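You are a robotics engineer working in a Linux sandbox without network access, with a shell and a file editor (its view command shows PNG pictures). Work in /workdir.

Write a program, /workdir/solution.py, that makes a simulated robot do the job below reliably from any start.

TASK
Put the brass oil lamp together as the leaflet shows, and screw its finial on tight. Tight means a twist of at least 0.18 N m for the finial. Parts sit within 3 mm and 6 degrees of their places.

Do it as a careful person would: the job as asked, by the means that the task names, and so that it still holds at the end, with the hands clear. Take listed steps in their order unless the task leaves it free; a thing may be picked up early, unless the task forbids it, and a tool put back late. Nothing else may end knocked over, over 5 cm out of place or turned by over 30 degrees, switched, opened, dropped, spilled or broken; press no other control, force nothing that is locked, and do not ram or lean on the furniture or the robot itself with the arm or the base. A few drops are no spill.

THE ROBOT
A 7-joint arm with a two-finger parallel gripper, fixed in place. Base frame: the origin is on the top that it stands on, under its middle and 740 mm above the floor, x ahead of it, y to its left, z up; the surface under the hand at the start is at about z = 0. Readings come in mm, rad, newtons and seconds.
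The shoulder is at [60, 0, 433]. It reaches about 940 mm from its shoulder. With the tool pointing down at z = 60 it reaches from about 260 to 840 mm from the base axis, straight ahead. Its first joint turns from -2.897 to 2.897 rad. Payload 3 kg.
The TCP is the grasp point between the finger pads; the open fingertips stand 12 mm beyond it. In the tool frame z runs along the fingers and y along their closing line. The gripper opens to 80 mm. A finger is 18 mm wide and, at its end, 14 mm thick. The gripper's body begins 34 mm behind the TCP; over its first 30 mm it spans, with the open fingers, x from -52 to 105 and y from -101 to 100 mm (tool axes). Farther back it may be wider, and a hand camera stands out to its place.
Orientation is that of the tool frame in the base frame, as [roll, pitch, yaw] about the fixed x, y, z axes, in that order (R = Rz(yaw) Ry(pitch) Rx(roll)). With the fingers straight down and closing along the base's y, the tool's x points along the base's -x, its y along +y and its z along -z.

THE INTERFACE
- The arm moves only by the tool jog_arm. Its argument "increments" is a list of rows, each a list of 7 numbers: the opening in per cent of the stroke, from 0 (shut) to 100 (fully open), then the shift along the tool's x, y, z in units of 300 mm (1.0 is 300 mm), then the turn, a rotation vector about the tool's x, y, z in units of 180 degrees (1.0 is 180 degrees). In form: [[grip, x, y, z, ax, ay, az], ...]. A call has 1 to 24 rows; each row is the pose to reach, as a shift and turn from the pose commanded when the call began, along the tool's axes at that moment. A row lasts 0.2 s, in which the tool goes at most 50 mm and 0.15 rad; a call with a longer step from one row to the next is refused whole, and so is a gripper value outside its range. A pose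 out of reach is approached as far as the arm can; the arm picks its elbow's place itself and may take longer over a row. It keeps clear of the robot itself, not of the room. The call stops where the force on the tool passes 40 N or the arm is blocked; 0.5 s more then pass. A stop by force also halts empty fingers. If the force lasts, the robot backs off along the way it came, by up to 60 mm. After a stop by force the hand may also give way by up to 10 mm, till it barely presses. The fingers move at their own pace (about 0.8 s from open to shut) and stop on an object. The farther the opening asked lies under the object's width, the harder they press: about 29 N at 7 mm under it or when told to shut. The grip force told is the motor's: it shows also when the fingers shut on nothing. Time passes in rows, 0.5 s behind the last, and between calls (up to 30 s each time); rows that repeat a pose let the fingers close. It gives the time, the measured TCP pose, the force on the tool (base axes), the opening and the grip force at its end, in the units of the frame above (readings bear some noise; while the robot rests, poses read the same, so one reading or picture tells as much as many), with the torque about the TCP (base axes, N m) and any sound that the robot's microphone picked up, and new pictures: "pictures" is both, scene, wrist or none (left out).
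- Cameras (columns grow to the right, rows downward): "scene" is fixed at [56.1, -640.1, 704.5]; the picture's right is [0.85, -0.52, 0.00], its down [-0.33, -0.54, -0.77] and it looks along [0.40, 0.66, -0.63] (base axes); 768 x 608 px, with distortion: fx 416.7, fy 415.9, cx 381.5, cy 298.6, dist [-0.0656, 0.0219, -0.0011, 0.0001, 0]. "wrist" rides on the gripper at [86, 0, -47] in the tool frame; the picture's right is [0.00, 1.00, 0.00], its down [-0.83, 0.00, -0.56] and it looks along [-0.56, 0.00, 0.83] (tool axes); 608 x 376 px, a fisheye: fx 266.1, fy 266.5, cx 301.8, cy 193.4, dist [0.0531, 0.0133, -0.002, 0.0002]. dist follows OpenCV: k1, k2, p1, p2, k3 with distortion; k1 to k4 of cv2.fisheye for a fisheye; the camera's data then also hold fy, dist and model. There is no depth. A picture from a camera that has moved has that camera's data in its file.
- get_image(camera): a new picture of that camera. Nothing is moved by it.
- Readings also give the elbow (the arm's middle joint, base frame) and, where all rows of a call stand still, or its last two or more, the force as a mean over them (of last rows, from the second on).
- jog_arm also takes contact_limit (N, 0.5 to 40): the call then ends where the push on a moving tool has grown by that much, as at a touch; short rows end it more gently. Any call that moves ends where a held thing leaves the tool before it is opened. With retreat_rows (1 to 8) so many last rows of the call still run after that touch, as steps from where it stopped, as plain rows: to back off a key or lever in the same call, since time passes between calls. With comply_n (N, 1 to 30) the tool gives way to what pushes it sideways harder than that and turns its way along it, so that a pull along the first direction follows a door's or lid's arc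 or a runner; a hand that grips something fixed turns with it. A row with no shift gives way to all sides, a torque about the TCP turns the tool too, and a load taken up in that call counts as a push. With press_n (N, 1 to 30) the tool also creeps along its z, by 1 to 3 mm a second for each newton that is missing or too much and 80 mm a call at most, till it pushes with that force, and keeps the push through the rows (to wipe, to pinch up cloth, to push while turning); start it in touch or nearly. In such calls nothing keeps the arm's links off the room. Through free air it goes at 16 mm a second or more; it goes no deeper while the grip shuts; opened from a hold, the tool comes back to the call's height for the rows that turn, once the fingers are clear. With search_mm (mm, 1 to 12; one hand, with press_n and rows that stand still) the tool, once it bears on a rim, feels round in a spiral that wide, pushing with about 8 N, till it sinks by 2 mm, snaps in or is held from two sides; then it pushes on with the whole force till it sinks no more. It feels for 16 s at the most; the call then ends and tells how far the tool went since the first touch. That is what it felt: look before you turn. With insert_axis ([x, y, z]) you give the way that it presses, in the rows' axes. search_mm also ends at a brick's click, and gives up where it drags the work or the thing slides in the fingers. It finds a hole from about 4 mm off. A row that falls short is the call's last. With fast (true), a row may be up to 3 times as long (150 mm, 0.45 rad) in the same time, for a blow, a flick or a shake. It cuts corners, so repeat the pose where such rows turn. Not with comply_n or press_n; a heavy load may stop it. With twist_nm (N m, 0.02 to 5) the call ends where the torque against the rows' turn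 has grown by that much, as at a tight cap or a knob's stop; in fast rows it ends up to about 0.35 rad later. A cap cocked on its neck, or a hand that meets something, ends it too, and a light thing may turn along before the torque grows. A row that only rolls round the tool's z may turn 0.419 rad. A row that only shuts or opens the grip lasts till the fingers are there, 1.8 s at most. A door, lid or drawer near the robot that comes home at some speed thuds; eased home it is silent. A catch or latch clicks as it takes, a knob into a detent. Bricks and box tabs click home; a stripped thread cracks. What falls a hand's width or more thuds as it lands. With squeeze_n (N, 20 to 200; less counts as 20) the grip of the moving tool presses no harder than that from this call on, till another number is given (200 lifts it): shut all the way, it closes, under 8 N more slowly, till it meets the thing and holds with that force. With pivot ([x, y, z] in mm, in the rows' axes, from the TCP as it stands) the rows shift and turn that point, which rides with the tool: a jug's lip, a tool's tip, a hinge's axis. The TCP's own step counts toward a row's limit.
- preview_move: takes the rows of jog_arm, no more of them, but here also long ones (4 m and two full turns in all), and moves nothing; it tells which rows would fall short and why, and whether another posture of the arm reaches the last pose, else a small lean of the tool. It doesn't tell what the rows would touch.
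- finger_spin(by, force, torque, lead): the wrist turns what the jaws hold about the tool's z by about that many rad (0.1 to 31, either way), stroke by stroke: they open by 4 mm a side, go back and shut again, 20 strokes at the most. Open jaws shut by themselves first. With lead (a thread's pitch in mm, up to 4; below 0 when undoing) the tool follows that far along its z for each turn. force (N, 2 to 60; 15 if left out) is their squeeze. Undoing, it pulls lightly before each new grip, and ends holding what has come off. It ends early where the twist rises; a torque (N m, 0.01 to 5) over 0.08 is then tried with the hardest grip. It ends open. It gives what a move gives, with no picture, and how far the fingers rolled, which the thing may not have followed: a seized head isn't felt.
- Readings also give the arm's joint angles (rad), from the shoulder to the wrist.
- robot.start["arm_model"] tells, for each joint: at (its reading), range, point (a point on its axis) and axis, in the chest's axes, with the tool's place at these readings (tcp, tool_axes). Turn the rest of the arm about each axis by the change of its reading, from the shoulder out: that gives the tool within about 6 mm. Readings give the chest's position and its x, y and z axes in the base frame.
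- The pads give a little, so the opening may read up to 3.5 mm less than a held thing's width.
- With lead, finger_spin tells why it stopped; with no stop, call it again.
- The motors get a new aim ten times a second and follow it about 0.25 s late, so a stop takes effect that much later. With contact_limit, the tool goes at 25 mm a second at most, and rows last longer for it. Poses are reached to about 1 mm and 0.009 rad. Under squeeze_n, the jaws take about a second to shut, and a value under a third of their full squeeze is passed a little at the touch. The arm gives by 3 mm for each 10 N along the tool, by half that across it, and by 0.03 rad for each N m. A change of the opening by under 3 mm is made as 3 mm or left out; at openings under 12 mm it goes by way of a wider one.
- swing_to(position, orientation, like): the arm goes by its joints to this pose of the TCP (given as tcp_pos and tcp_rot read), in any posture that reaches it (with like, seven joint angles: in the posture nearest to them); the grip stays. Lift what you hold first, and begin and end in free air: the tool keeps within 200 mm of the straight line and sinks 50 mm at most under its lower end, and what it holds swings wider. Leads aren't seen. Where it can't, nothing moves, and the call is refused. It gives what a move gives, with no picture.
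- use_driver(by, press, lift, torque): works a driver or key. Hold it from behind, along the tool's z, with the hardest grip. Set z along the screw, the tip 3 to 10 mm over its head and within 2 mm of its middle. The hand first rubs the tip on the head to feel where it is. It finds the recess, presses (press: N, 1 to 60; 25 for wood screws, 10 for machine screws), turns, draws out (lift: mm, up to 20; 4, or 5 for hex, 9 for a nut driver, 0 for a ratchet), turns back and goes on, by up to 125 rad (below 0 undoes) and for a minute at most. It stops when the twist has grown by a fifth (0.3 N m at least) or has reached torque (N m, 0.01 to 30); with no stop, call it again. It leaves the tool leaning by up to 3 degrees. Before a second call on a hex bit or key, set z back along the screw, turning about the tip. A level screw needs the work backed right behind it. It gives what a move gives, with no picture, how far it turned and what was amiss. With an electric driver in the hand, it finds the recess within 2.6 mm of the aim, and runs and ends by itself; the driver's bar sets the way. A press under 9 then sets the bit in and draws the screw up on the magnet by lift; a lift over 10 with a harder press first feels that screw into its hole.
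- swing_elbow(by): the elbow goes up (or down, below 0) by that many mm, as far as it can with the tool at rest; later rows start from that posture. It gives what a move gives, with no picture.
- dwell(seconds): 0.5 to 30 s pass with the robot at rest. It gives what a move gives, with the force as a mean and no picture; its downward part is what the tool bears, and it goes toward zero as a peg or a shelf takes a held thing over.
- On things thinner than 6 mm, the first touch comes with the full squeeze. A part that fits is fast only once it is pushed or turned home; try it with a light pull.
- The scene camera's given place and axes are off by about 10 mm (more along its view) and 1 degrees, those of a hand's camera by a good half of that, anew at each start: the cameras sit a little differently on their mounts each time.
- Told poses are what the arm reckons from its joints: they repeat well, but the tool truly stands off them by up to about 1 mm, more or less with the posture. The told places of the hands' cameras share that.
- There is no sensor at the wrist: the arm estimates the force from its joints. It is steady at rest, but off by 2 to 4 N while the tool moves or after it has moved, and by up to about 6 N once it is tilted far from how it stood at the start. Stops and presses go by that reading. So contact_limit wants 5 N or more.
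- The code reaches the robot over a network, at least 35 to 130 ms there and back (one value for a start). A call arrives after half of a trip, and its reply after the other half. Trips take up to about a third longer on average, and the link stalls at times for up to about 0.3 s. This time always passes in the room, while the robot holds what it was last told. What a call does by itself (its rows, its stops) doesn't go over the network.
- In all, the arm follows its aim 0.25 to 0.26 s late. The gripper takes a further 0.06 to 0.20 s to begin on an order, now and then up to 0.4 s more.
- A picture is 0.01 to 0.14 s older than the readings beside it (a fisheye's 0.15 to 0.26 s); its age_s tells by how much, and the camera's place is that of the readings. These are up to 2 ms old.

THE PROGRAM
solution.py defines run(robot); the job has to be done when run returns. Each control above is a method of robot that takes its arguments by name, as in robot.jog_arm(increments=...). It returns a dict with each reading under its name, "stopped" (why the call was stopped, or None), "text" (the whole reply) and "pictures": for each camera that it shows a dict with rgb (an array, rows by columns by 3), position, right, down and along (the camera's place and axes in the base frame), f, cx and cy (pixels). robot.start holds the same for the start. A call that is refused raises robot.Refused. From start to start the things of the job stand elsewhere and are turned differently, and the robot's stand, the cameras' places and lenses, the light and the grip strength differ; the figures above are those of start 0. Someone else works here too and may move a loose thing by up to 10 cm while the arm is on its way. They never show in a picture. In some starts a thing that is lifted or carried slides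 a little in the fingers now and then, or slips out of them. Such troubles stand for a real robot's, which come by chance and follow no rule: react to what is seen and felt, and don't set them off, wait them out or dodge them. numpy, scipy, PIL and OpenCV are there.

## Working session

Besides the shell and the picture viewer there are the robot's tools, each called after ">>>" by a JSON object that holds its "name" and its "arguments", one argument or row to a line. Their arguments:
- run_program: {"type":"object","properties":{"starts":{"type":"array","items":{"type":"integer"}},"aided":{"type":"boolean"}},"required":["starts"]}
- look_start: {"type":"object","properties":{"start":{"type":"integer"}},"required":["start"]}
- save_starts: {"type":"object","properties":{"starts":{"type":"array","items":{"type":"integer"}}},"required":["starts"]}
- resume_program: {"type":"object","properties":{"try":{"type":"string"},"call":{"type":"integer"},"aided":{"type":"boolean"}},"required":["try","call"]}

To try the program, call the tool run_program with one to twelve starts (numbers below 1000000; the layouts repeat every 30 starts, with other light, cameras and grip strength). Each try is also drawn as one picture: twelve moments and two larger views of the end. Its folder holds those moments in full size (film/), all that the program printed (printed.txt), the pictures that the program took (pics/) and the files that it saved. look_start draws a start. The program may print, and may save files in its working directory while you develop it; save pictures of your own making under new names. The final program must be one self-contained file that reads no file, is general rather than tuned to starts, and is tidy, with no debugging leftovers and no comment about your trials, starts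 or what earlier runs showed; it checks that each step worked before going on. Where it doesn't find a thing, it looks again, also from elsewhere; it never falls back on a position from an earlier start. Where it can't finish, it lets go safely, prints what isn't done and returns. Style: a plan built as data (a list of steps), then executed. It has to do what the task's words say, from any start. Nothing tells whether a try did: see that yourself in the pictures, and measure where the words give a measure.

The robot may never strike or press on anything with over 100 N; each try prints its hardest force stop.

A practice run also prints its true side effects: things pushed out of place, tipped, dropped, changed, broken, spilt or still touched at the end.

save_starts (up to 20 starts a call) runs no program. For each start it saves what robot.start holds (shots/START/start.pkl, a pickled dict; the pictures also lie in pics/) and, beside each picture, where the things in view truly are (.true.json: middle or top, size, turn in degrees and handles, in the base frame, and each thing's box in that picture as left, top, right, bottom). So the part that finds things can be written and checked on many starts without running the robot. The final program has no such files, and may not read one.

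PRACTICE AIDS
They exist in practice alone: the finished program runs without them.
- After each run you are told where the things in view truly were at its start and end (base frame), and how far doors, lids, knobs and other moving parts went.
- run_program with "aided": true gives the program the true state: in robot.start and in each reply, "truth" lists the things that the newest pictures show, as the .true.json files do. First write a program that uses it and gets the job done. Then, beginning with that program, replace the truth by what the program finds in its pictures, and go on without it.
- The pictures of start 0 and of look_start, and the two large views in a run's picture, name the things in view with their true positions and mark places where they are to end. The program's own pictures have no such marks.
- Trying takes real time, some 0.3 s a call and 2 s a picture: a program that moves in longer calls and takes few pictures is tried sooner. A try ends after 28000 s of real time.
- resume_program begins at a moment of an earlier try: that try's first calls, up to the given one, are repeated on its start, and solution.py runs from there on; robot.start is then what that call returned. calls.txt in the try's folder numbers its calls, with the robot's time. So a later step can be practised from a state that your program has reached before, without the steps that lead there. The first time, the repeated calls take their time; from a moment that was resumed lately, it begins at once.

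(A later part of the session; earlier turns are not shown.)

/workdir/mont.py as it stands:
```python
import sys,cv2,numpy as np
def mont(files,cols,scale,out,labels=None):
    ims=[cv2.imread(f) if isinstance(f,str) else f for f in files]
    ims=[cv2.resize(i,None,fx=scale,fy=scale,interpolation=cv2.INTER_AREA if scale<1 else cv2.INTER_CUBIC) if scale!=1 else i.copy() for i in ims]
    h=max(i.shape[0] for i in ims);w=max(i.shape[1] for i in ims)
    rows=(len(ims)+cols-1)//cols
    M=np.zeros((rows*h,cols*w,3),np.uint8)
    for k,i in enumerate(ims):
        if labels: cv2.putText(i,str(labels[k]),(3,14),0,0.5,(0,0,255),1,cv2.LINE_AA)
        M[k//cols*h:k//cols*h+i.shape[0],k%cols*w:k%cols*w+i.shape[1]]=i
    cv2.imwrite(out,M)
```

View /workdir/tmp/a.png

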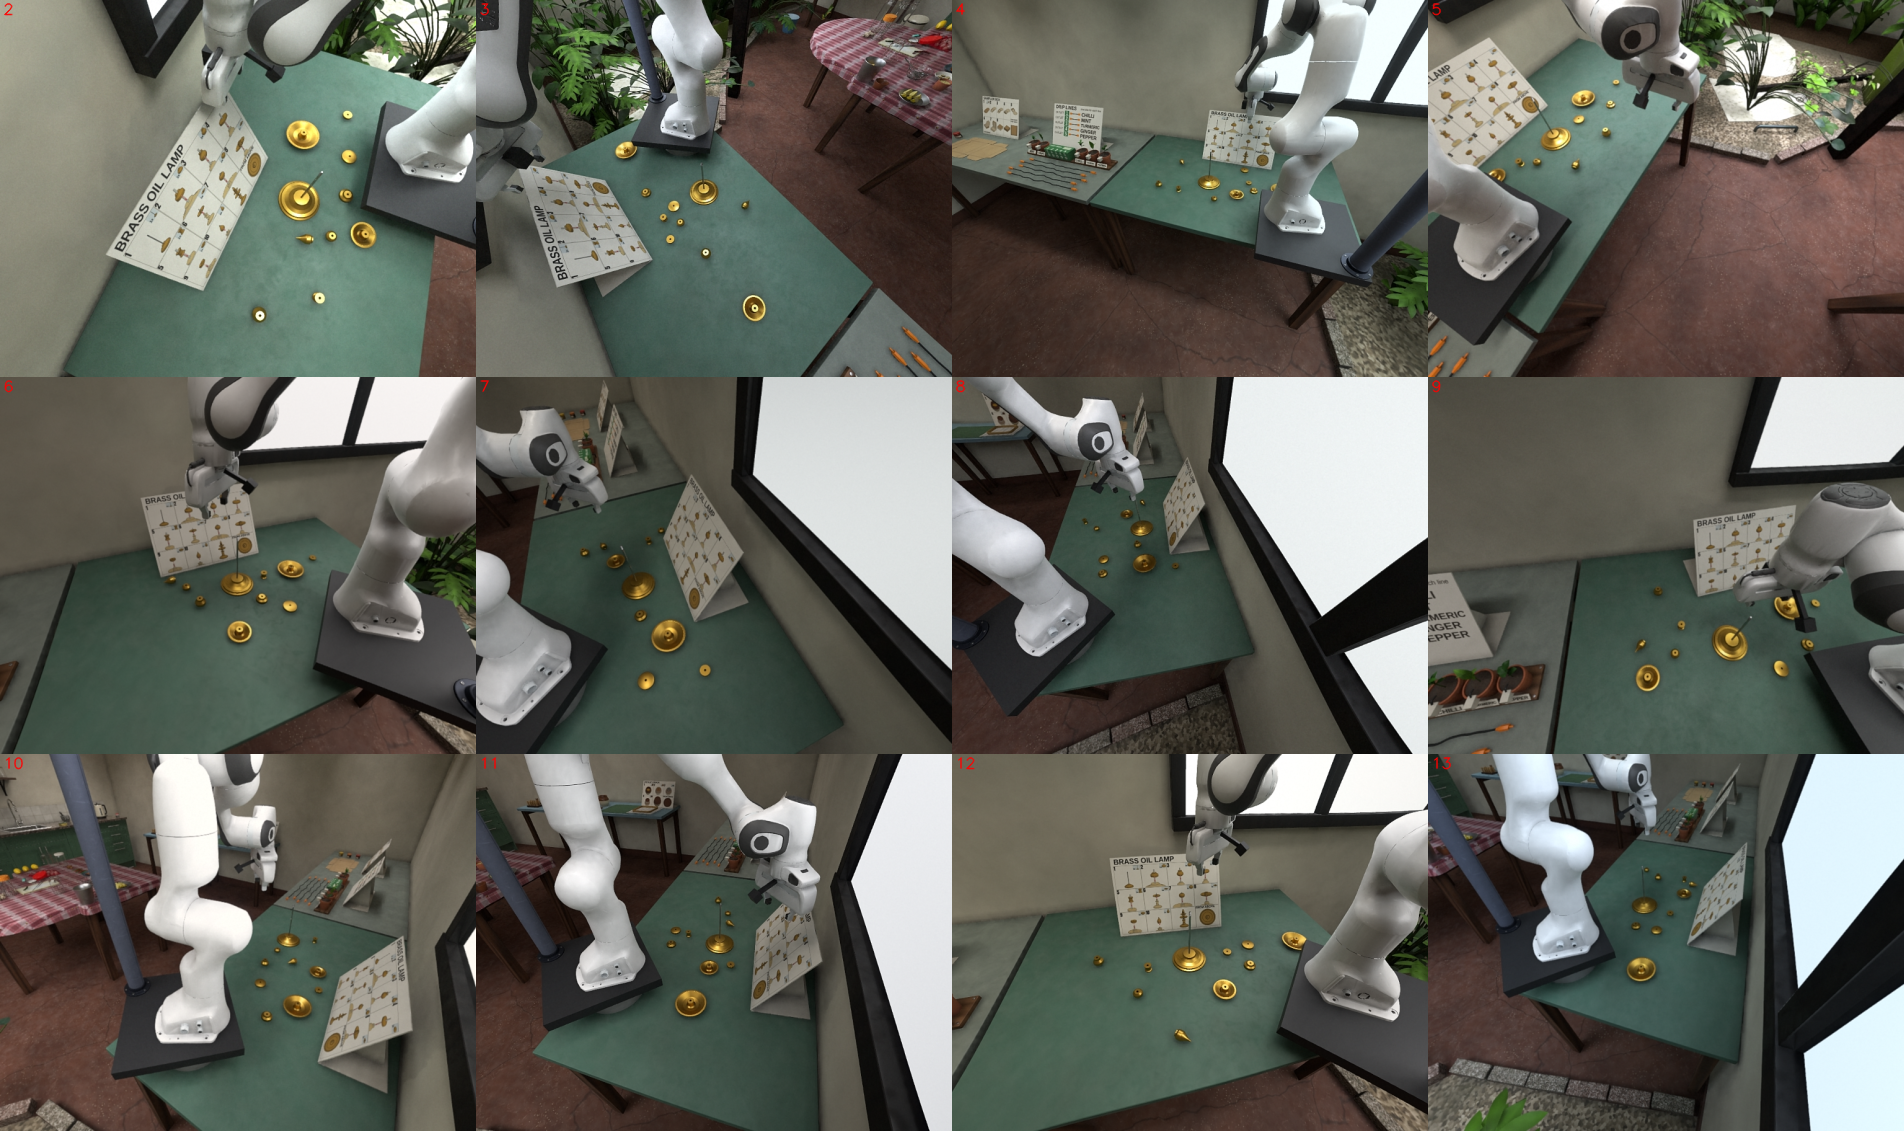

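View /workdir/tmp/b.png

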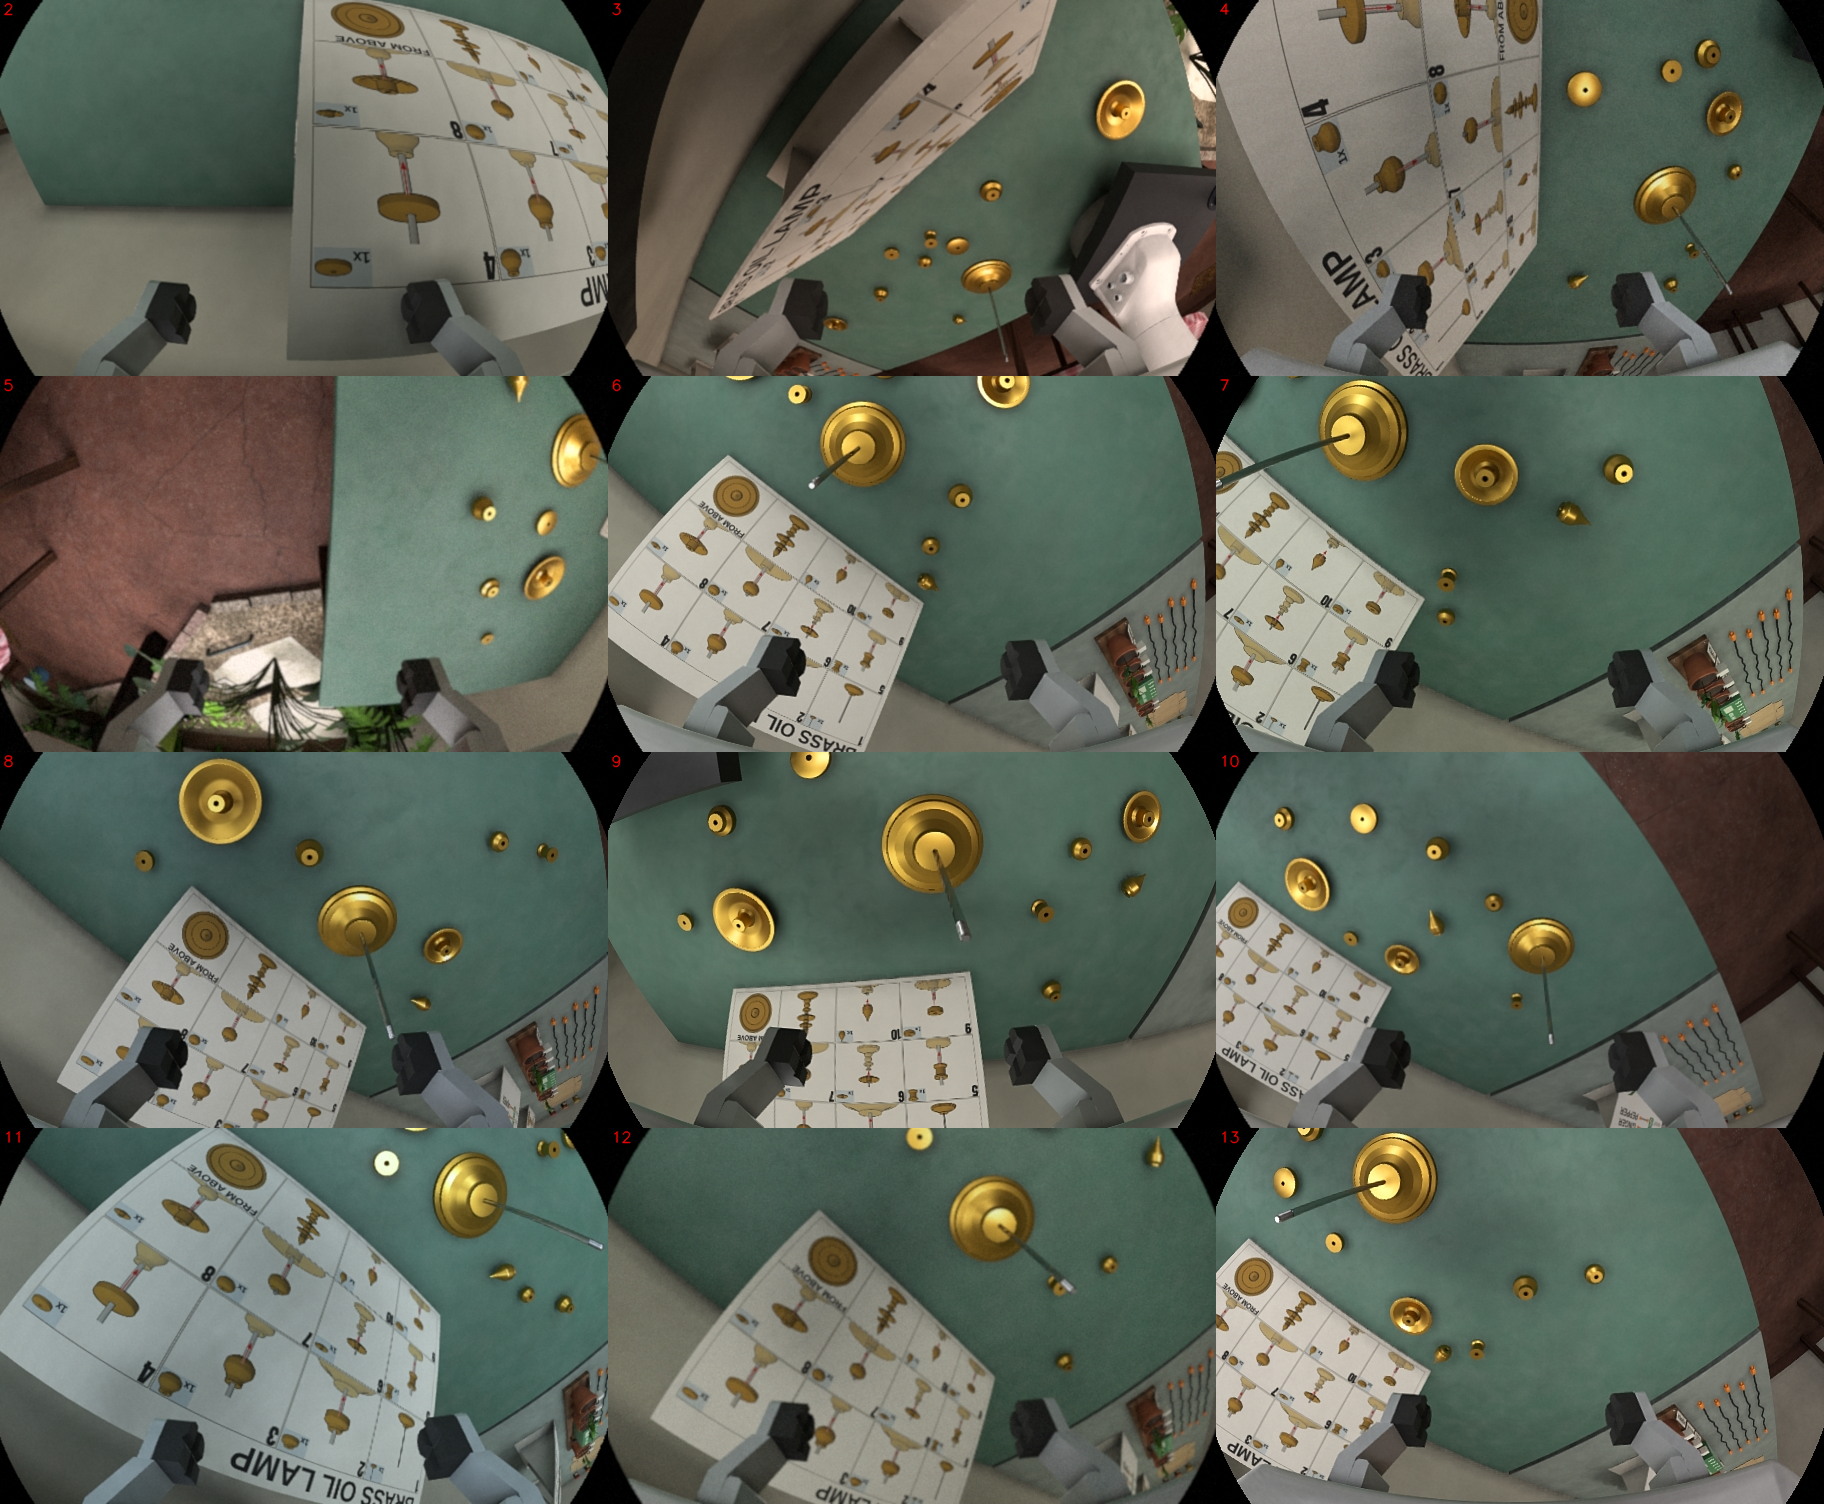

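```bash
cd /workdir; python3 - <<'E'
import pickle,json,numpy as np
names=['bell piece','vase piece','disc piece','spool piece','large oil dish','ball piece','small oil dish','cone piece','finial','lamp foot','leaflet']
for s in range(40):
    d=pickle.load(open(f'shots/{s}/start.pkl','rb'))
    T={}
    for c in ('scene','wrist'):
        for t in json.load(open(f'shots/{s}/pics/000_{c}.true.json'))['things']: T[t['name']]=t
    print(s,[int(x) for x in d['tcp_pos']],' '.join(f"{n[:4]}({T[n]['centre'][0]:.0f},{T[n]['centre'][1]:.0f}{'' if T[n]['tilt']==0 else ' T%d'%T[n]['tilt']})" if n in T else n[:4]+'?' for n in names), T['leaflet']['yaw'] if 'leaflet' in T else '', [k for k in T if k not in names])
E
grep -h -o '^ *[a-z ]* \[[^]]*\] \[[^]]*\]' all_truth.txt | sed 's/\[[^]]*\] //' | sort | uniq -c
```

```text
0 [301, 344, 260] bell(381,-61) vase(825,337) disc(288,-59) spoo(502,264) larg(500,13) ball(568,121) smal(567,364) cone(269,-228) fini(732,255 T90) lamp(405,174) leaf?  []
1 [270, 374, 353] bell(570,56) vase(530,247) disc(681,38) spoo(471,294) larg(691,271) ball(279,108) smal(348,281) cone(710,100) fini(204,109 T90) lamp(406,127) leaf(424,460) -5.0 []
2 [545, 124, 263] bell(170,165) vase(303,551) disc(188,37) spoo(177,461) larg(345,18) ball(184,298) smal(100,261) cone(226,-114) fini(253,331 T90) lamp(295,228) leaf(535,333) -94.0 []
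3 [-262, -454, 331] bell(-98,-320) vase(187,-529) disc(33,-365) spoo(7,-421) larg(-263,-113) ball(74,-429) smal(363,-675) cone(51,-497) fini(320,-320 T90) lamp(143,-283) leaf(-215,-501) 136.0 []
4 [263, -484, 289] bell(174,-225) vase(660,-119) disc(242,-399) spoo(546,-114) larg(40,-265) ball(355,-100) smal(256,-167) cone(206,-281) fini(613,-357 T90) lamp(413,-227) leaf(304,-549) -179.0 []
5 [498, -243, 285] bell(674,97) vase(523,16) disc(537,168) spoo(253,227) larg(651,228) ball(285,171) smal(164,267) cone(815,159) fini(346,29 T90) lamp(411,189) leaf?  []
6 [481, 36, 327] bell(340,5) vase(519,110) disc(243,-1) spoo(371,-108) larg(286,-187) ball(602,70) smal(356,157) cone(217,-303) fini(676,73 T90) lamp(448,-29) leaf(654,-156) -133.0 []
7 [466, 134, 255] bell(291,-122) vase(443,254) disc(127,-249) spoo(598,41) larg(265,-243) ball(675,25) smal(455,103) cone(213,-387) fini(503,209 T90) lamp(393,-45) leaf(556,-219) -136.0 []
8 [461, 75, 299] bell(255,96) vase(469,87) disc(311,155) spoo(432,456) larg(401,-21) ball(431,354) smal(611,312) cone(469,-143) fini(738,303 T90) lamp(575,161) leaf(731,-3) -136.0 []
9 [255, 370, 266] bell(184,135) vase(469,615) disc(131,266) spoo(318,552) larg(326,130) ball(229,590) smal(173,684) cone(324,9) fini(267,702 T90) lamp(238,399) leaf(543,263) -84.0 []
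10 [345, 419, 346] bell(269,27) vase(352,305) disc(296,191) spoo(662,422) larg(392,43) ball(441,385) smal(561,200) cone(511,100) fini(474,284 T90) lamp(533,465) leaf?  []
11 [503, -216, 303] bell(264,109) vase(606,300) disc(316,185) spoo(355,129) larg(210,-200) ball(590,178) smal(340,-88) cone(419,-117) fini(553,96 T90) lamp(447,14) leaf(577,-215) -129.0 []
12 [484, -34, 305] bell(280,-8) vase(731,270) disc(322,-103) spoo(566,196) larg(168,-223) ball(527,289) smal(312,131) cone(373,-21) fini(338,323 T90) lamp(476,79) leaf(678,-82) -138.0 []
13 [459, 319, 293] bell(292,46) vase(544,333) disc(358,-18) spoo(661,253) larg(219,-175) ball(522,432) smal(595,149) cone(461,49) fini(676,186 T90) lamp(385,160) leaf?  []
14 [489, -253, 329] bell(285,53) vase(673,100) disc(199,-169) spoo(602,148) larg(478,-29) ball(400,265) smal(414,97) cone(359,-101) fini(554,95 T90) lamp(665,275) leaf(774,-28) -139.0 []
15 [482, 54, 286] bell(297,161) vase(592,248) disc(217,-110) spoo(477,41) larg(412,-54) ball(412,76) smal(691,233) cone(325,-115) fini(753,309 T90) lamp(527,131) leaf(735,-20) -132.0 []
16 [484, -1, 276] bell(263,133) vase(695,367) disc(333,11) spoo(325,102) larg(438,250) ball(544,406) smal(602,263) cone(239,275) fini(477,387 T90) lamp(302,389) leaf(601,18) -137.0 []
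17 [498, 255, 311] bell(203,-44) vase(669,350) disc(265,129) spoo(352,72) larg(327,-147) ball(397,182) smal(682,81) cone(245,-282) fini(587,16 T90) lamp(408,-19) leaf?  []
18 [156, 515, 282] bell(372,228) vase(440,646) disc(260,-15) spoo(452,456) larg(285,123) ball(398,533) smal(368,381) cone(263,262) fini(476,373 T90) lamp(198,421) leaf?  []
19 [167, 361, 287] bell(190,368) vase(7,757) disc(68,460) spoo(49,565) larg(301,270) ball(112,576) smal(222,773) cone(453,230) fini(155,468 T90) lamp(280,494) leaf(511,545) -89.0 []
20 [322, 332, 329] bell(338,32) vase(660,232) disc(470,-182) spoo(363,219) larg(480,-21) ball(579,386) smal(701,155) cone(391,-167) fini(577,125 T90) lamp(497,265) leaf?  []
21 [447, 337, 330] bell(333,-25) vase(488,291) disc(309,-182) spoo(406,51) larg(497,-21) ball(557,283) smal(648,107) cone(399,-103) fini(611,191 T90) lamp(435,177) leaf?  []
22 [-82, 429, 332] bell(120,255) vase(192,502) disc(107,426) spoo(263,638) larg(230,367) ball(294,747) smal(155,660) cone(7,370) fini(446,615 T90) lamp(13,663) leaf?  []
23 [474, 19, 302] bell(258,-19) vase(635,340) disc(388,-310) spoo(456,213) larg(379,-103) ball(447,374) smal(595,165) cone(327,-184) fini(760,190 T90) lamp(453,41) leaf(649,-94) -132.0 []
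24 [454, 326, 314] bell(232,228) vase(345,642) disc(409,5) spoo(93,662) larg(321,273) ball(276,669) smal(78,350) cone(172,288) fini(191,632 T90) lamp(237,493) leaf(509,355) -93.0 []
25 [400, -277, 349] bell(204,-92) vase(432,0) disc(210,-210) spoo(272,61) larg(326,-133) ball(602,85) smal(621,361) cone(345,18) fini(713,71 T90) lamp(473,133) leaf(549,-243) -138.0 []
26 [-71, 487, 273] bell(171,142) vase(354,480) disc(338,51) spoo(42,466) larg(345,160) ball(216,425) smal(378,366) cone(427,-47) fini(121,443 T90) lamp(164,304) leaf?  []
27 [498, 252, 353] bell(257,-66) vase(750,323) disc(336,98) spoo(664,124) larg(321,-191) ball(649,258) smal(504,165) cone(305,-358) fini(399,232 T90) lamp(428,4) leaf?  []
28 [357, 300, 321] bell(314,121) vase(647,204) disc(176,50) spoo(505,32) larg(336,-86) ball(500,315) smal(738,280) cone(416,61) fini(470,119 T90) lamp(385,224) leaf?  []
29 [514, 151, 348] bell(293,112) vase(593,480) disc(274,-40) spoo(595,296) larg(407,-11) ball(777,427) smal(399,266) cone(306,226) fini(577,183 T90) lamp(470,136) leaf(644,-69) -131.0 []
30 [506, 240, 261] bell(381,-61) vase(825,337) disc(288,-59) spoo(502,264) larg(500,13) ball(568,121) smal(567,364) cone(269,-228) fini(732,255 T90) lamp(405,174) leaf(684,-93) -135.0 []
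31 [364, 320, 336] bell(570,56) vase(530,247) disc(681,38) spoo(471,294) larg(691,271) ball(279,108) smal(348,281) cone(710,100) fini(204,109 T90) lamp(406,127) leaf(424,460) -5.0 []
32 [97, 463, 310] bell(170,165) vase(303,551) disc(188,37) spoo(177,461) larg(345,18) ball(184,298) smal(100,261) cone(226,-114) fini(253,331 T90) lamp(295,228) leaf?  []
33 [396, -337, 269] bell(-98,-320) vase(187,-529) disc(33,-365) spoo(7,-421) larg(-263,-113) ball(74,-429) smal(363,-675) cone(51,-497) fini(320,-320 T90) lamp(143,-283) leaf?  []
34 [482, -52, 345] bell(174,-225) vase(660,-119) disc(242,-399) spoo(546,-114) larg(40,-265) ball(355,-100) smal(256,-167) cone(206,-281) fini(613,-357 T90) lamp(413,-227) leaf?  []
35 [492, -41, 290] bell(674,97) vase(523,16) disc(537,168) spoo(253,227) larg(651,228) ball(285,171) smal(164,267) cone(815,159) fini(346,29 T90) lamp(411,189) leaf?  []
36 [511, 193, 317] bell(340,5) vase(519,110) disc(243,-1) spoo(371,-108) larg(286,-187) ball(602,70) smal(356,157) cone(217,-303) fini(676,73 T90) lamp(448,-29) leaf(654,-156) -133.0 []
37 [402, -231, 326] bell(291,-122) vase(443,254) disc(127,-249) spoo(598,41) larg(265,-243) ball(675,25) smal(455,103) cone(213,-387) fini(503,209 T90) lamp(393,-45) leaf(556,-219) -136.0 []
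38 [556, 57, 257] bell(255,96) vase(469,87) disc(311,155) spoo(432,456) larg(401,-21) ball(431,354) smal(611,312) cone(469,-143) fini(738,303 T90) lamp(575,161) leaf(731,-3) -136.0 []
39 [32, 548, 329] bell(184,135) vase(469,615) disc(131,266) spoo(318,552) larg(326,130) ball(229,590) smal(173,684) cone(324,9) fini(267,702 T90) lamp(238,399) leaf?  []
     40      ball piece [30.0, 30.0, 20.0]
     40      bell piece [40.0, 40.0, 18.0]
     40      cone piece [30.0, 30.0, 12.0]
     40      disc piece [46.0, 46.0, 12.0]
     40      finial [27.0, 27.0, 44.0]
     40      lamp foot [120.0, 120.0, 207.0]
     40      large oil dish [104.0, 104.0, 26.0]
     23      leaflet [420.0, 193.0, 265.0]
     40      small oil dish [72.0, 72.0, 22.0]
     40      spool piece [24.0, 24.0, 24.0]
     40      vase piece [36.0, 36.0, 30.0]
```

```bash
cd /workdir; cat > cam.py <<'E'
import numpy as np, cv2, json, pickle
def project(c,P):
    P=np.asarray(P,float); d=P-np.asarray(c['position'])
    x=d@np.asarray(c['right']);y=d@np.asarray(c['down']);z=d@np.asarray(c['along'])
    k=c['dist']
    if c['model']=='fisheye':
        r=np.hypot(x,y)+1e-12;t=np.arctan2(r,z);t2=t*t
        td=t*(1+k[0]*t2+k[1]*t2**2+k[2]*t2**3+k[3]*t2**4)
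        u,v=x*td/r,y*td/r
    else:
        a,b=x/z,y/z;r2=a*a+b*b;g=1+k[0]*r2+k[1]*r2**2+k[4]*r2**3
        u=a*g+2*k[2]*a*b+k[3]*(r2+2*a*a);v=b*g+k[2]*(r2+2*b*b)+2*k[3]*a*b
    return np.stack([c['f']*u+c['cx'],c['fy']*v+c['cy']],-1)
def truth(s):
    T={}
    for c in ('scene','wrist'):
        for t in json.load(open(f'shots/{s}/pics/000_{c}.true.json'))['things']: T[t['name']]=t
    return T
def start(s): return pickle.load(open(f'shots/{s}/start.pkl','rb'))
E
python3 - <<'E'
from cam import *
from mont import mont
ims=[];L=[]
for s in [1,2,6,7,8,9,11,12,14,15,16,23,25,29,30,36,37,38]:
    T=truth(s);d=start(s)
    t=T['leaflet'];y=np.radians(t['yaw']);ex=np.array([np.cos(y),np.sin(y),0]);ey=np.array([-np.sin(y),np.cos(y),0])
    c=np.array(t['centre']);c[2]=0
    o=c-ey*96.5
    up=(ey*134+np.array([0,0,265.]))/297
    U,V=np.meshgrid(np.arange(-230,230,0.75),np.arange(320,-20,-0.75))
    P=o+U[...,None]*ex+V[...,None]*up
    cam=d['pictures']['wrist']
    uv=project(cam,P).astype(np.float32)
    ims.append(cv2.remap(cam['rgb'][...,::-1].copy(),uv[...,0],uv[...,1],cv2.INTER_CUBIC));L.append(s)
mont(ims[:9],3,1,'tmp/a.png',L[:9])
mont(ims[9:],3,1,'tmp/b.png',L[9:])
E
```

```text
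(no output)
```

View /workdir/tmp/a.png

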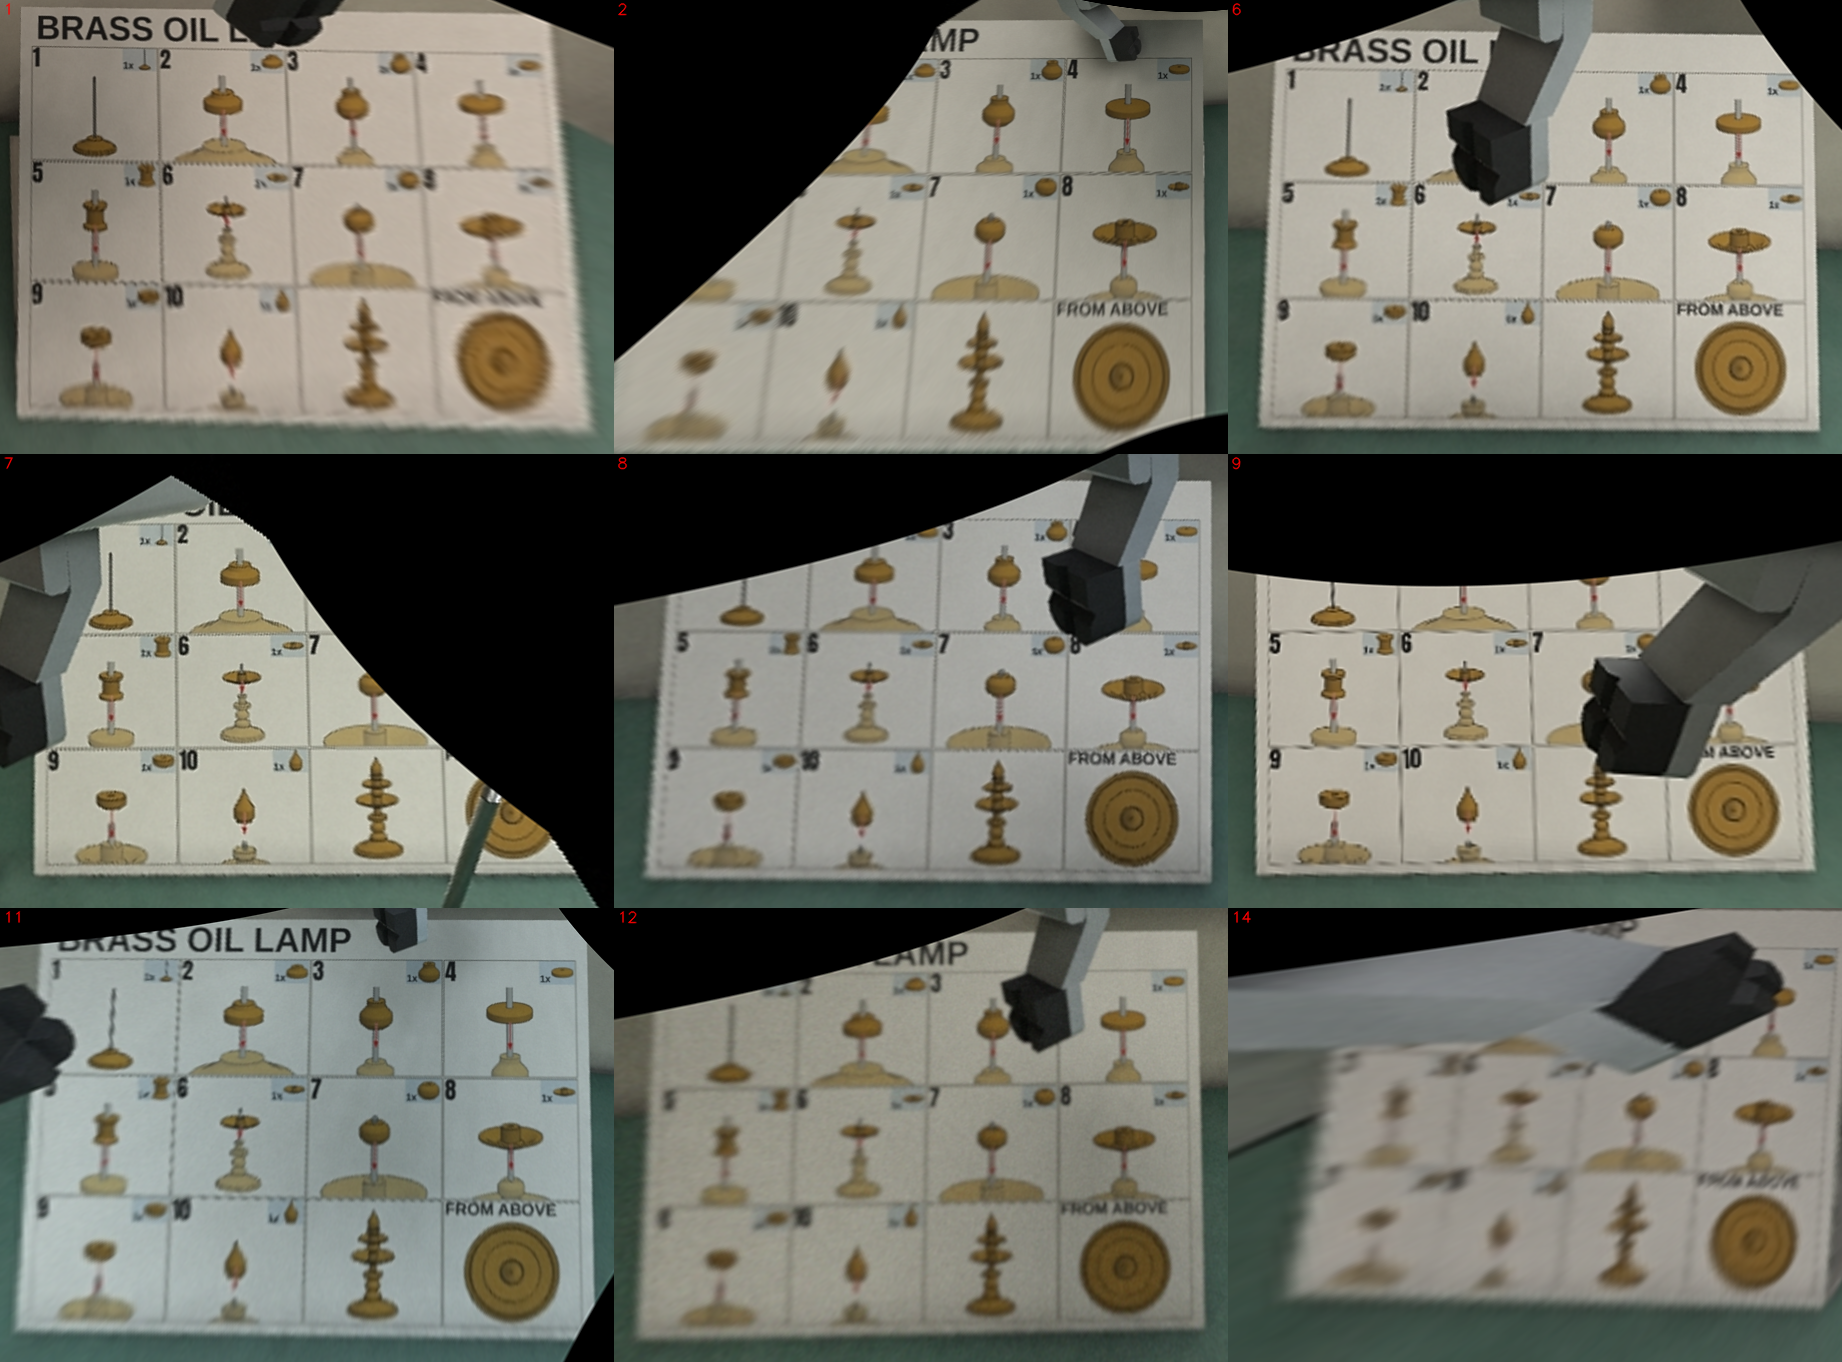

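```bash
cd /workdir; python3 - <<'E'
from cam import *
from mont import mont
rows=[]
for s in range(30):
    T=truth(s)
    if 'leaflet' not in T and s<10: T.update({k:v for k,v in truth(s+30).items() if k=='leaflet'})
    out=[]
    for n,t in T.items():
        if n=='leaflet': continue
        r=np.hypot(t['centre'][0]-60,t['centre'][1])
        if r<240 or r>740: out.append(f"{n[:5]} r={r:.0f}")
    t=T['lamp foot'];r=np.hypot(t['centre'][0]-60,t['centre'][1])
    N=[n for n in T if n!='leaflet']
    g=min((np.hypot(*(np.array(T[a]['centre'])-T[b]['centre'])[:2])-T[a]['size'][0]/2-T[b]['size'][0]/2,a[:5],b[:5]) for a in N for b in N if a<b)
    gl=min((np.hypot(*(np.array(T[a]['centre'])-T['lamp foot']['centre'])[:2]),a[:5]) for a in N if a!='lamp foot')
    lf=''
    if 'leaflet' in T:
        t=T['leaflet'];y=np.radians(t['yaw']);ex=np.array([np.cos(y),np.sin(y),0]);ey=np.array([-np.sin(y),np.cos(y),0])
        q=[(round(-(np.array(T[a]['centre'])-t['centre'])@ey-96.5),round((np.array(T[a]['centre'])-t['centre'])@ex),a[:5]) for a in N]
        lf=sorted(q)[:2]
    print(s,f'lamp r={r:.0f}',out,'gap %.0f %s %s'%g,'nearlamp %.0f %s'%gl,lf)
a=cv2.imread('shots/1/pics/000_scene.png')[0:170,300:470]
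b=cv2.imread('shots/9/pics/000_scene.png')[250:420,480:650]
c=cv2.imread('shots/6/pics/000_scene.png')[70:240,270:440]
d=cv2.imread('shots/7/pics/000_scene.png')[60:230,60:230]
e=cv2.imread('shots/11/pics/000_scene.png')[90:260,400:570]
f=cv2.imread('shots/5/pics/000_scene.png')[20:190,290:460]
mont([a,b,c,d,e,f],3,3,'tmp/a.png')
E
```

```text
0 lamp r=386 ['vase  r=836', 'disc  r=236'] gap 50 bell  disc  nearlamp 132 spool [(101, 389, 'cone '), (108, -404, 'vase ')]
1 lamp r=369 ['finia r=181'] gap 30 cone  disc  nearlamp 128 ball  [(65, 61, 'spool'), (69, 282, 'large')]
2 lamp r=327 ['bell  r=198', 'disc  r=133', 'cone  r=201'] gap 38 finia lamp  nearlamp 111 finia [(71, 327, 'large'), (136, 121, 'lamp ')]
3 lamp r=295 [] gap 27 disc  spool nearlamp 137 disc  [(91, -189, 'cone '), (115, -104, 'spool')]
4 lamp r=420 [] gap 29 bell  cone  nearlamp 140 ball  [(55, 59, 'disc '), (90, -312, 'finia')]
5 lamp r=399 ['cone  r=772'] gap 37 ball  spool nearlamp 127 ball  
6 lamp r=389 ['disc  r=183'] gap 33 bell  lamp  nearlamp 110 spool [(44, -182, 'finia'), (96, -130, 'ball ')]
7 lamp r=336 [] gap 44 finia vase  nearlamp 128 bell  [(-4, -255, 'ball '), (21, 363, 'cone ')]
8 lamp r=540 ['bell  r=217', 'finia r=743'] gap 38 bell  disc  nearlamp 129 vase  [(-15, 286, 'cone '), (119, -218, 'finia')]
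9 lamp r=437 ['bell  r=183'] gap 46 finia small nearlamp 171 disc  [(-60, -358, 'vase '), (97, -311, 'spool')]
10 lamp r=663 ['bell  r=211'] gap 47 ball  lamp  nearlamp 122 ball  
11 lamp r=387 ['bell  r=231'] gap 33 cone  small nearlamp 134 cone  [(88, 23, 'cone '), (118, -227, 'finia')]
12 lamp r=423 ['bell  r=220'] gap 59 cone  disc  nearlamp 144 cone  [(126, 279, 'disc '), (130, -275, 'vase ')]
13 lamp r=362 ['bell  r=237', 'large r=236'] gap 40 finia small nearlamp 135 cone  
14 lamp r=665 ['bell  r=231', 'disc  r=219'] gap 46 finia spool nearlamp 142 spool [(66, -8, 'vase '), (97, 224, 'large')]
15 lamp r=485 ['disc  r=192', 'finia r=759'] gap 31 lamp  spool nearlamp 103 spool [(105, -159, 'small'), (110, -257, 'finia')]
16 lamp r=458 [] gap 37 bell  spool nearlamp 130 cone  [(81, 201, 'disc '), (82, -168, 'small')]
17 lamp r=349 ['bell  r=150'] gap 35 lamp  spool nearlamp 107 spool 
18 lamp r=443 ['vase  r=749', 'disc  r=201'] gap 59 finia small nearlamp 172 cone  
19 lamp r=541 ['vase  r=759', 'small r=790'] gap 37 ball  spool nearlamp 128 finia [(-33, 314, 'cone '), (118, 271, 'large')]
20 lamp r=511 [] gap 33 small vase  nearlamp 142 spool 
21 lamp r=415 [] gap 36 ball  vase  nearlamp 126 vase  
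22 lamp r=665 ['ball  r=783'] gap 46 lamp  small nearlamp 142 small 
23 lamp r=395 ['bell  r=199'] gap 29 cone  large nearlamp 162 large [(-47, 335, 'disc '), (11, -285, 'finia')]
24 lamp r=524 [] gap 28 bell  large nearlamp 146 finia [(-15, 355, 'disc '), (82, -278, 'vase ')]
25 lamp r=434 ['bell  r=171', 'spool r=221'] gap 56 cone  vase  nearlamp 138 ball  [(27, -332, 'finia'), (112, -259, 'ball ')]
26 lamp r=321 ['bell  r=180'] gap 34 disc  large nearlamp 132 ball  
27 lamp r=368 ['bell  r=208', 'vase  r=762'] gap 49 disc  lamp  nearlamp 132 disc  
28 lamp r=395 ['disc  r=126'] gap 45 bell  lamp  nearlamp 125 bell  
29 lamp r=432 ['disc  r=218', 'ball  r=835'] gap 43 finia lamp  nearlamp 117 finia [(119, -146, 'finia'), (120, 112, 'large')]
```

View /workdir/tmp/a.png

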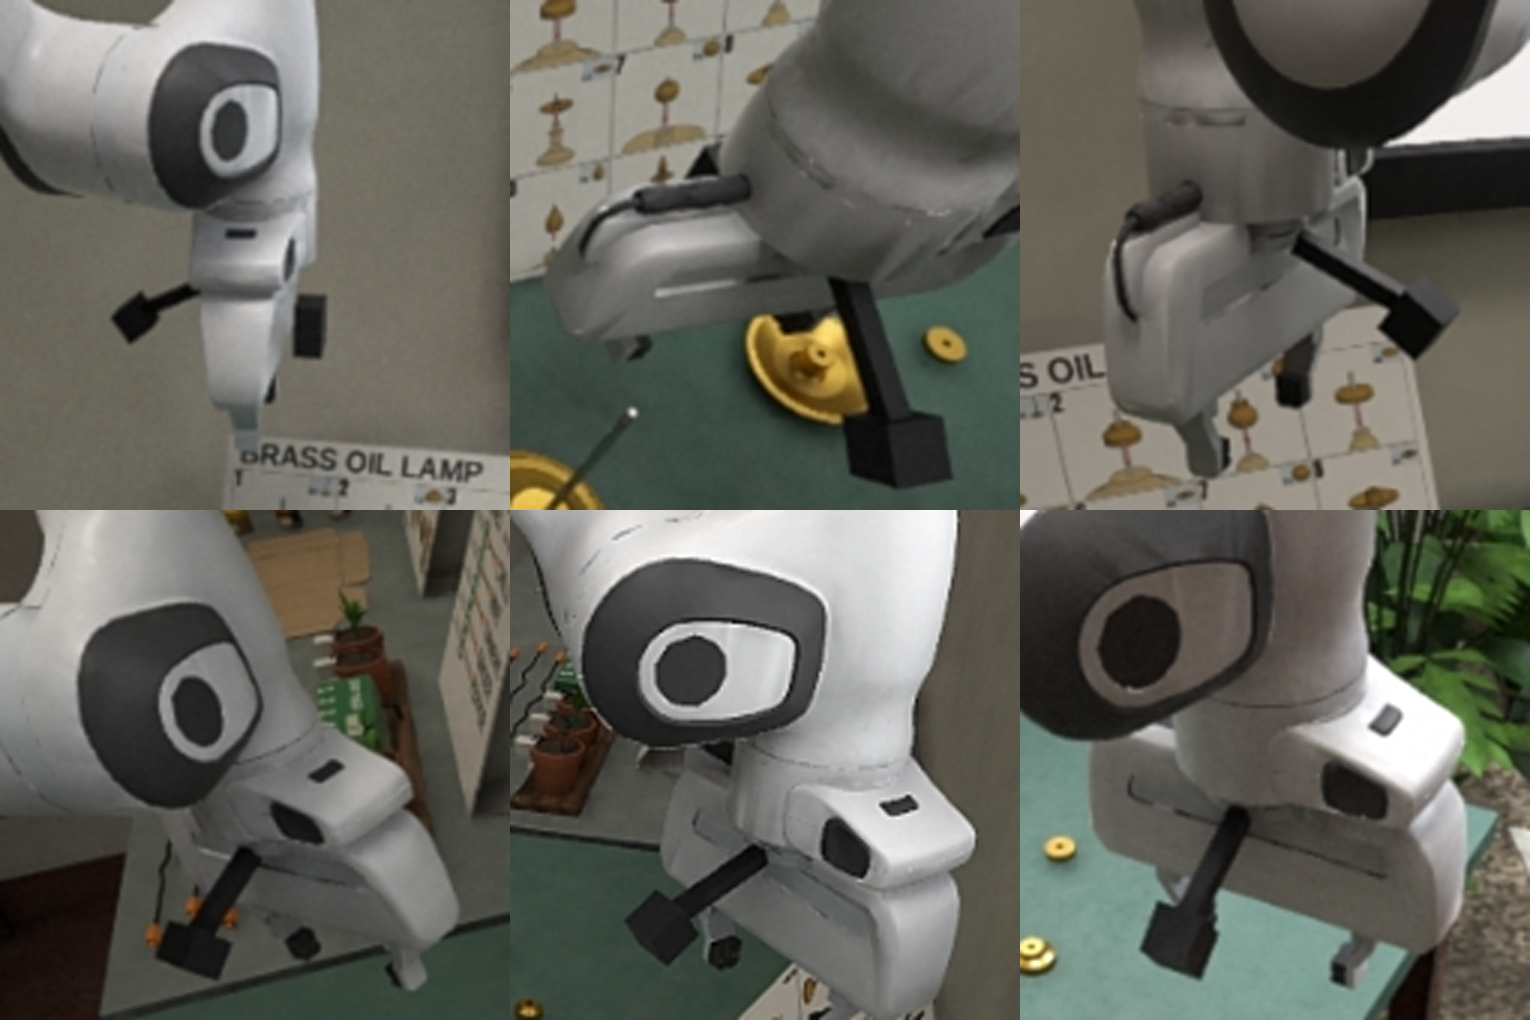

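```bash
cd /workdir; cat > lib0.py <<'E'
import numpy as np, pickle, os, time
from scipy.spatial.transform import Rotation as Rot
def Rof(rpy): return Rot.from_euler('xyz',rpy).as_matrix()
def down(az,tilt=0.0):
    """camera side (tool +x) toward azimuth az; tilt>0 lifts the camera side"""
    x=np.array([np.cos(az),np.sin(az),0.]);z=np.array([0,0,-1.]);y=np.cross(z,x)
    R=np.column_stack([x,y,z])
    return R@Rot.from_rotvec([0,tilt,0]).as_matrix()
class Arm:
    def __init__(s,robot):
        s.r=robot;s.last=robot.start;s.grip=100;s.log=[]
    @property
    def p(s): return np.array(s.last['tcp_pos'],float)
    @property
    def R(s): return Rof(s.last['tcp_rot'])
    def keep(s,r,tag=''):
        s.last=r
        if r.get('pictures'): s.log.append((tag,r))
        return r
    def move(s,p,R=None,grip=None,step=40,rstep=0.12,pictures='none',tag='',hold=1,**kw):
        p=np.array(p,float);R=s.R if R is None else R
        if grip is not None: s.grip=grip
        while True:
            d=s.R.T@(p-s.p);w=Rot.from_matrix(s.R.T@R).as_rotvec()
            n=max(1,int(np.ceil(max(np.linalg.norm(d)/step,np.linalg.norm(w)/rstep))))
            m=min(n,24-hold)
            rows=[[s.grip,*(d*k/n/300),*(w*k/n/np.pi)] for k in range(1,m+1)]
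            rows+=[rows[-1]]*hold
            r=s.r.jog_arm(increments=[[float(v) for v in x] for x in rows],pictures=pictures if m==n else 'none',**kw)
            s.keep(r,tag)
            if r['stopped']: print('STOPPED',r['stopped'])
            if m==n or r['stopped']: return r
    def save(s,name='log.pkl'):
        pickle.dump(s.log,open(name,'wb'))
E
cat > explore.py <<'E'
def run(robot):
    print(os.getcwd(), os.path.exists('/workdir/lib0.py'), os.listdir('.'))
    a=Arm(robot)
    T={t['name']:t for t in robot.start['truth']}
    print(robot.start['truth'][0])
    r=a.move(a.p+[0,0,100]);print(r['text']);print([k for k in r])
    # hand in front of the scene camera
    sc=robot.start['pictures']['scene']
    r=a.move([420,-100,450],pictures='both',tag='high');print(r['text'])
    P=np.array([230,-420,470.])
    look=np.arctan2(-640+420,56-230)
    for k,az in enumerate([look,look-np.pi/2]):
        r=a.move(P,down(az),pictures='both',tag='hand');print(r['text'])
    r=a.move([400,-150,400],down(np.pi))
    for n in ['cone piece','disc piece','bell piece']:
        c=np.array(T[n]['centre']);
        for az in (np.pi,):
            R=down(az)
            a.move([c[0],c[1],200],R,pictures='wrist',tag=n)
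            r=a.move([c[0],c[1],90],R,pictures='wrist',tag=n)
            r=a.move([c[0],c[1],45],R,pictures='wrist',tag=n);print(r['text'])
            a.move([c[0],c[1],200],R)
    a.save()
E
cat lib0.py explore.py > solution.py
```

```text
(no output)
```

>>> {"name": "run_program", "arguments": {
  "starts": [0],
  "aided": true
}}

```text
start 0: the program ran to its end; ended at 36 s after 17 calls; force stops 0; side effects: none; picture: runs/004_start0/film.png
truly, at the start (base frame, mm): lamp foot middle [405.0, 174.0, 103.0], turned 129.0 degrees; bell piece middle [381.0, -61.0, 9.0], turned -131.0 degrees; vase piece middle [825.0, 337.0, 15.0], turned -138.0 degrees; disc piece middle [288.0, -59.0, 6.0], turned -145.0 degrees; spool piece middle [502.0, 264.0, 12.0], turned -3.0 degrees; large oil dish middle [500.0, 13.0, 13.0], turned -8.0 degrees; ball piece middle [568.0, 121.0, 10.0], turned 75.0 degrees; small oil dish middle [567.0, 364.0, 11.0], turned 63.0 degrees; cone piece middle [269.0, -228.0, 6.0], turned -83.0 degrees; finial middle [732.0, 255.0, 14.0], turned 158.0 degrees
truly, at the end (base frame, mm): lamp foot middle [405.0, 174.0, 103.0], turned 129.0 degrees; bell piece middle [381.0, -61.0, 9.0], turned -131.0 degrees; vase piece middle [825.0, 337.0, 15.0], turned -138.0 degrees; disc piece middle [288.0, -59.0, 6.0], turned -145.0 degrees; spool piece middle [502.0, 264.0, 12.0], turned -3.0 degrees; large oil dish middle [500.0, 13.0, 13.0], turned -8.0 degrees; ball piece middle [568.0, 121.0, 10.0], turned 75.0 degrees; small oil dish middle [567.0, 364.0, 11.0], turned 63.0 degrees; cone piece middle [269.0, -228.0, 6.0], turned -83.0 degrees; finial middle [732.0, 255.0, 14.0], turned 158.0 degrees; leaflet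 middle [684.0, -93.0, 133.0], turned -135.0 degrees
.142, -0.002, 3.14]
contact_force: [1.1, 0.5, 0.4]
moment: [0.2, 0.18, 0.13]
finger_gap: 80.1
finger_force: 0.1
joint angles: [0.422, -0.684, -0.607, 2.548, -0.396, 1.211, 0.077]
elbow: [-54.9, -103.0, 720.8]
joints allow a turn about the tool's z of: [3.316, -4.363]
chest position: [-0.1, -0.1, 433.1]
chest axes: [[1.0, -0.0001, 0.0], [0.0001, 1.0, 0.0], [0.0, 0.0, 1.0]]
time: 7.6
tcp_pos: [230.0, -420.3, 469.5]
tcp_rot: [-3.141, -0.002, -2.239]
contact_force: [0.9, 3.3, 0.8]
moment: [-0.01, -0.08, 0.09]
finger_gap: 80.1
finger_force: 0.0
joint angles: [0.304, -1.038, -1.103, 2.231, -0.878, 1.567, -1.382]
elbow: [-160.0, -146.2, 625.9]
joints allow a turn about the tool's z of: [4.014, -2.443]
chest position: [-0.1, -0.1, 433.1]
chest axes: [[1.0, -0.0001, 0.0], [0.0001, 1.0, 0.0], [0.0, 0.0, 1.0]]
time: 11.3
tcp_pos: [230.4, -419.7, 470.3]
tcp_rot: [-3.14, -0.003, 2.47]
contact_force: [2.0, 1.9, 0.0]
moment: [-0.03, 0.17, 0.19]
finger_gap: 80.1
finger_force: 0.1
joint angles: [0.075, -0.721, -1.04, 2.264, -0.627, 1.349, -0.002]
elbow: [-112.0, -83.9, 698.1]
joints allow a turn about the tool's z of: [2.443, -4.014]
chest position: [-0.1, -0.1, 433.1]
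chest axes: [[1.0, 0.0, 0.0], [0.0, 1.0, 0.0], [0.0, 0.0, 1.0]]
time: 20.7
tcp_pos: [268.9, -228.0, 44.9]
tcp_rot: [-3.14, -0.002, 3.14]
contact_force: [0.5, 0.5, 2.1]
moment: [0.15, 0.06, 0.18]
finger_gap: 80.1
finger_force: 0.1
joint angles: [-0.988, 0.639, 0.265, 2.777, 0.564, -0.302, -1.314]
elbow: [217.0, -199.1, 639.0]
joints allow a turn about the tool's z of: [4.189, -4.014]
chest position: [-0.1, -0.1, 433.1]
chest axes: [[1.0, 0.0, 0.0], [0.0, 1.0, 0.0], [0.0, 0.0, 1.0]]
time: 28.9
tcp_pos: [289.2, -59.2, 45.5]
tcp_rot: [-3.14, 0.007, -3.142]
contact_force: [0.2, -0.3, 2.5]
moment: [0.22, 0.06, 0.13]
finger_gap: 80.1
finger_force: 0.0
joint angles: [-1.716, -1.138, 2.306, 2.82, 2.162, 0.937, -1.428]
elbow: [165.9, 298.0, 515.0]
joints allow a turn about the tool's z of: [4.189, -2.618]
chest position: [-0.1, -0.1, 433.1]
chest axes: [[1.0, 0.0, 0.0], [0.0, 1.0, 0.0], [0.0, 0.0, 1.0]]
time: 34.7
tcp_pos: [381.0, -61.4, 44.5]
tcp_rot: [-3.14, 0.002, 3.141]
contact_force: [1.4, 1.0, 2.3]
moment: [0.01, -0.06, -0.02]
finger_gap: 80.1
finger_force: 0.0
joint angles: [-2.046, -0.977, 2.318, 2.588, 1.868, 0.688, -1.395]
elbow: [248.0, 233.1, 563.0]
joints allow a turn about the tool's z of: [3.665, -2.443]
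chest position: [-0.1, -0.1, 433.1]
chest axes: [[1.0, 0.0, 0.0], [0.0, 1.0, 0.0], [0.0, 0.0, 1.0]]
```

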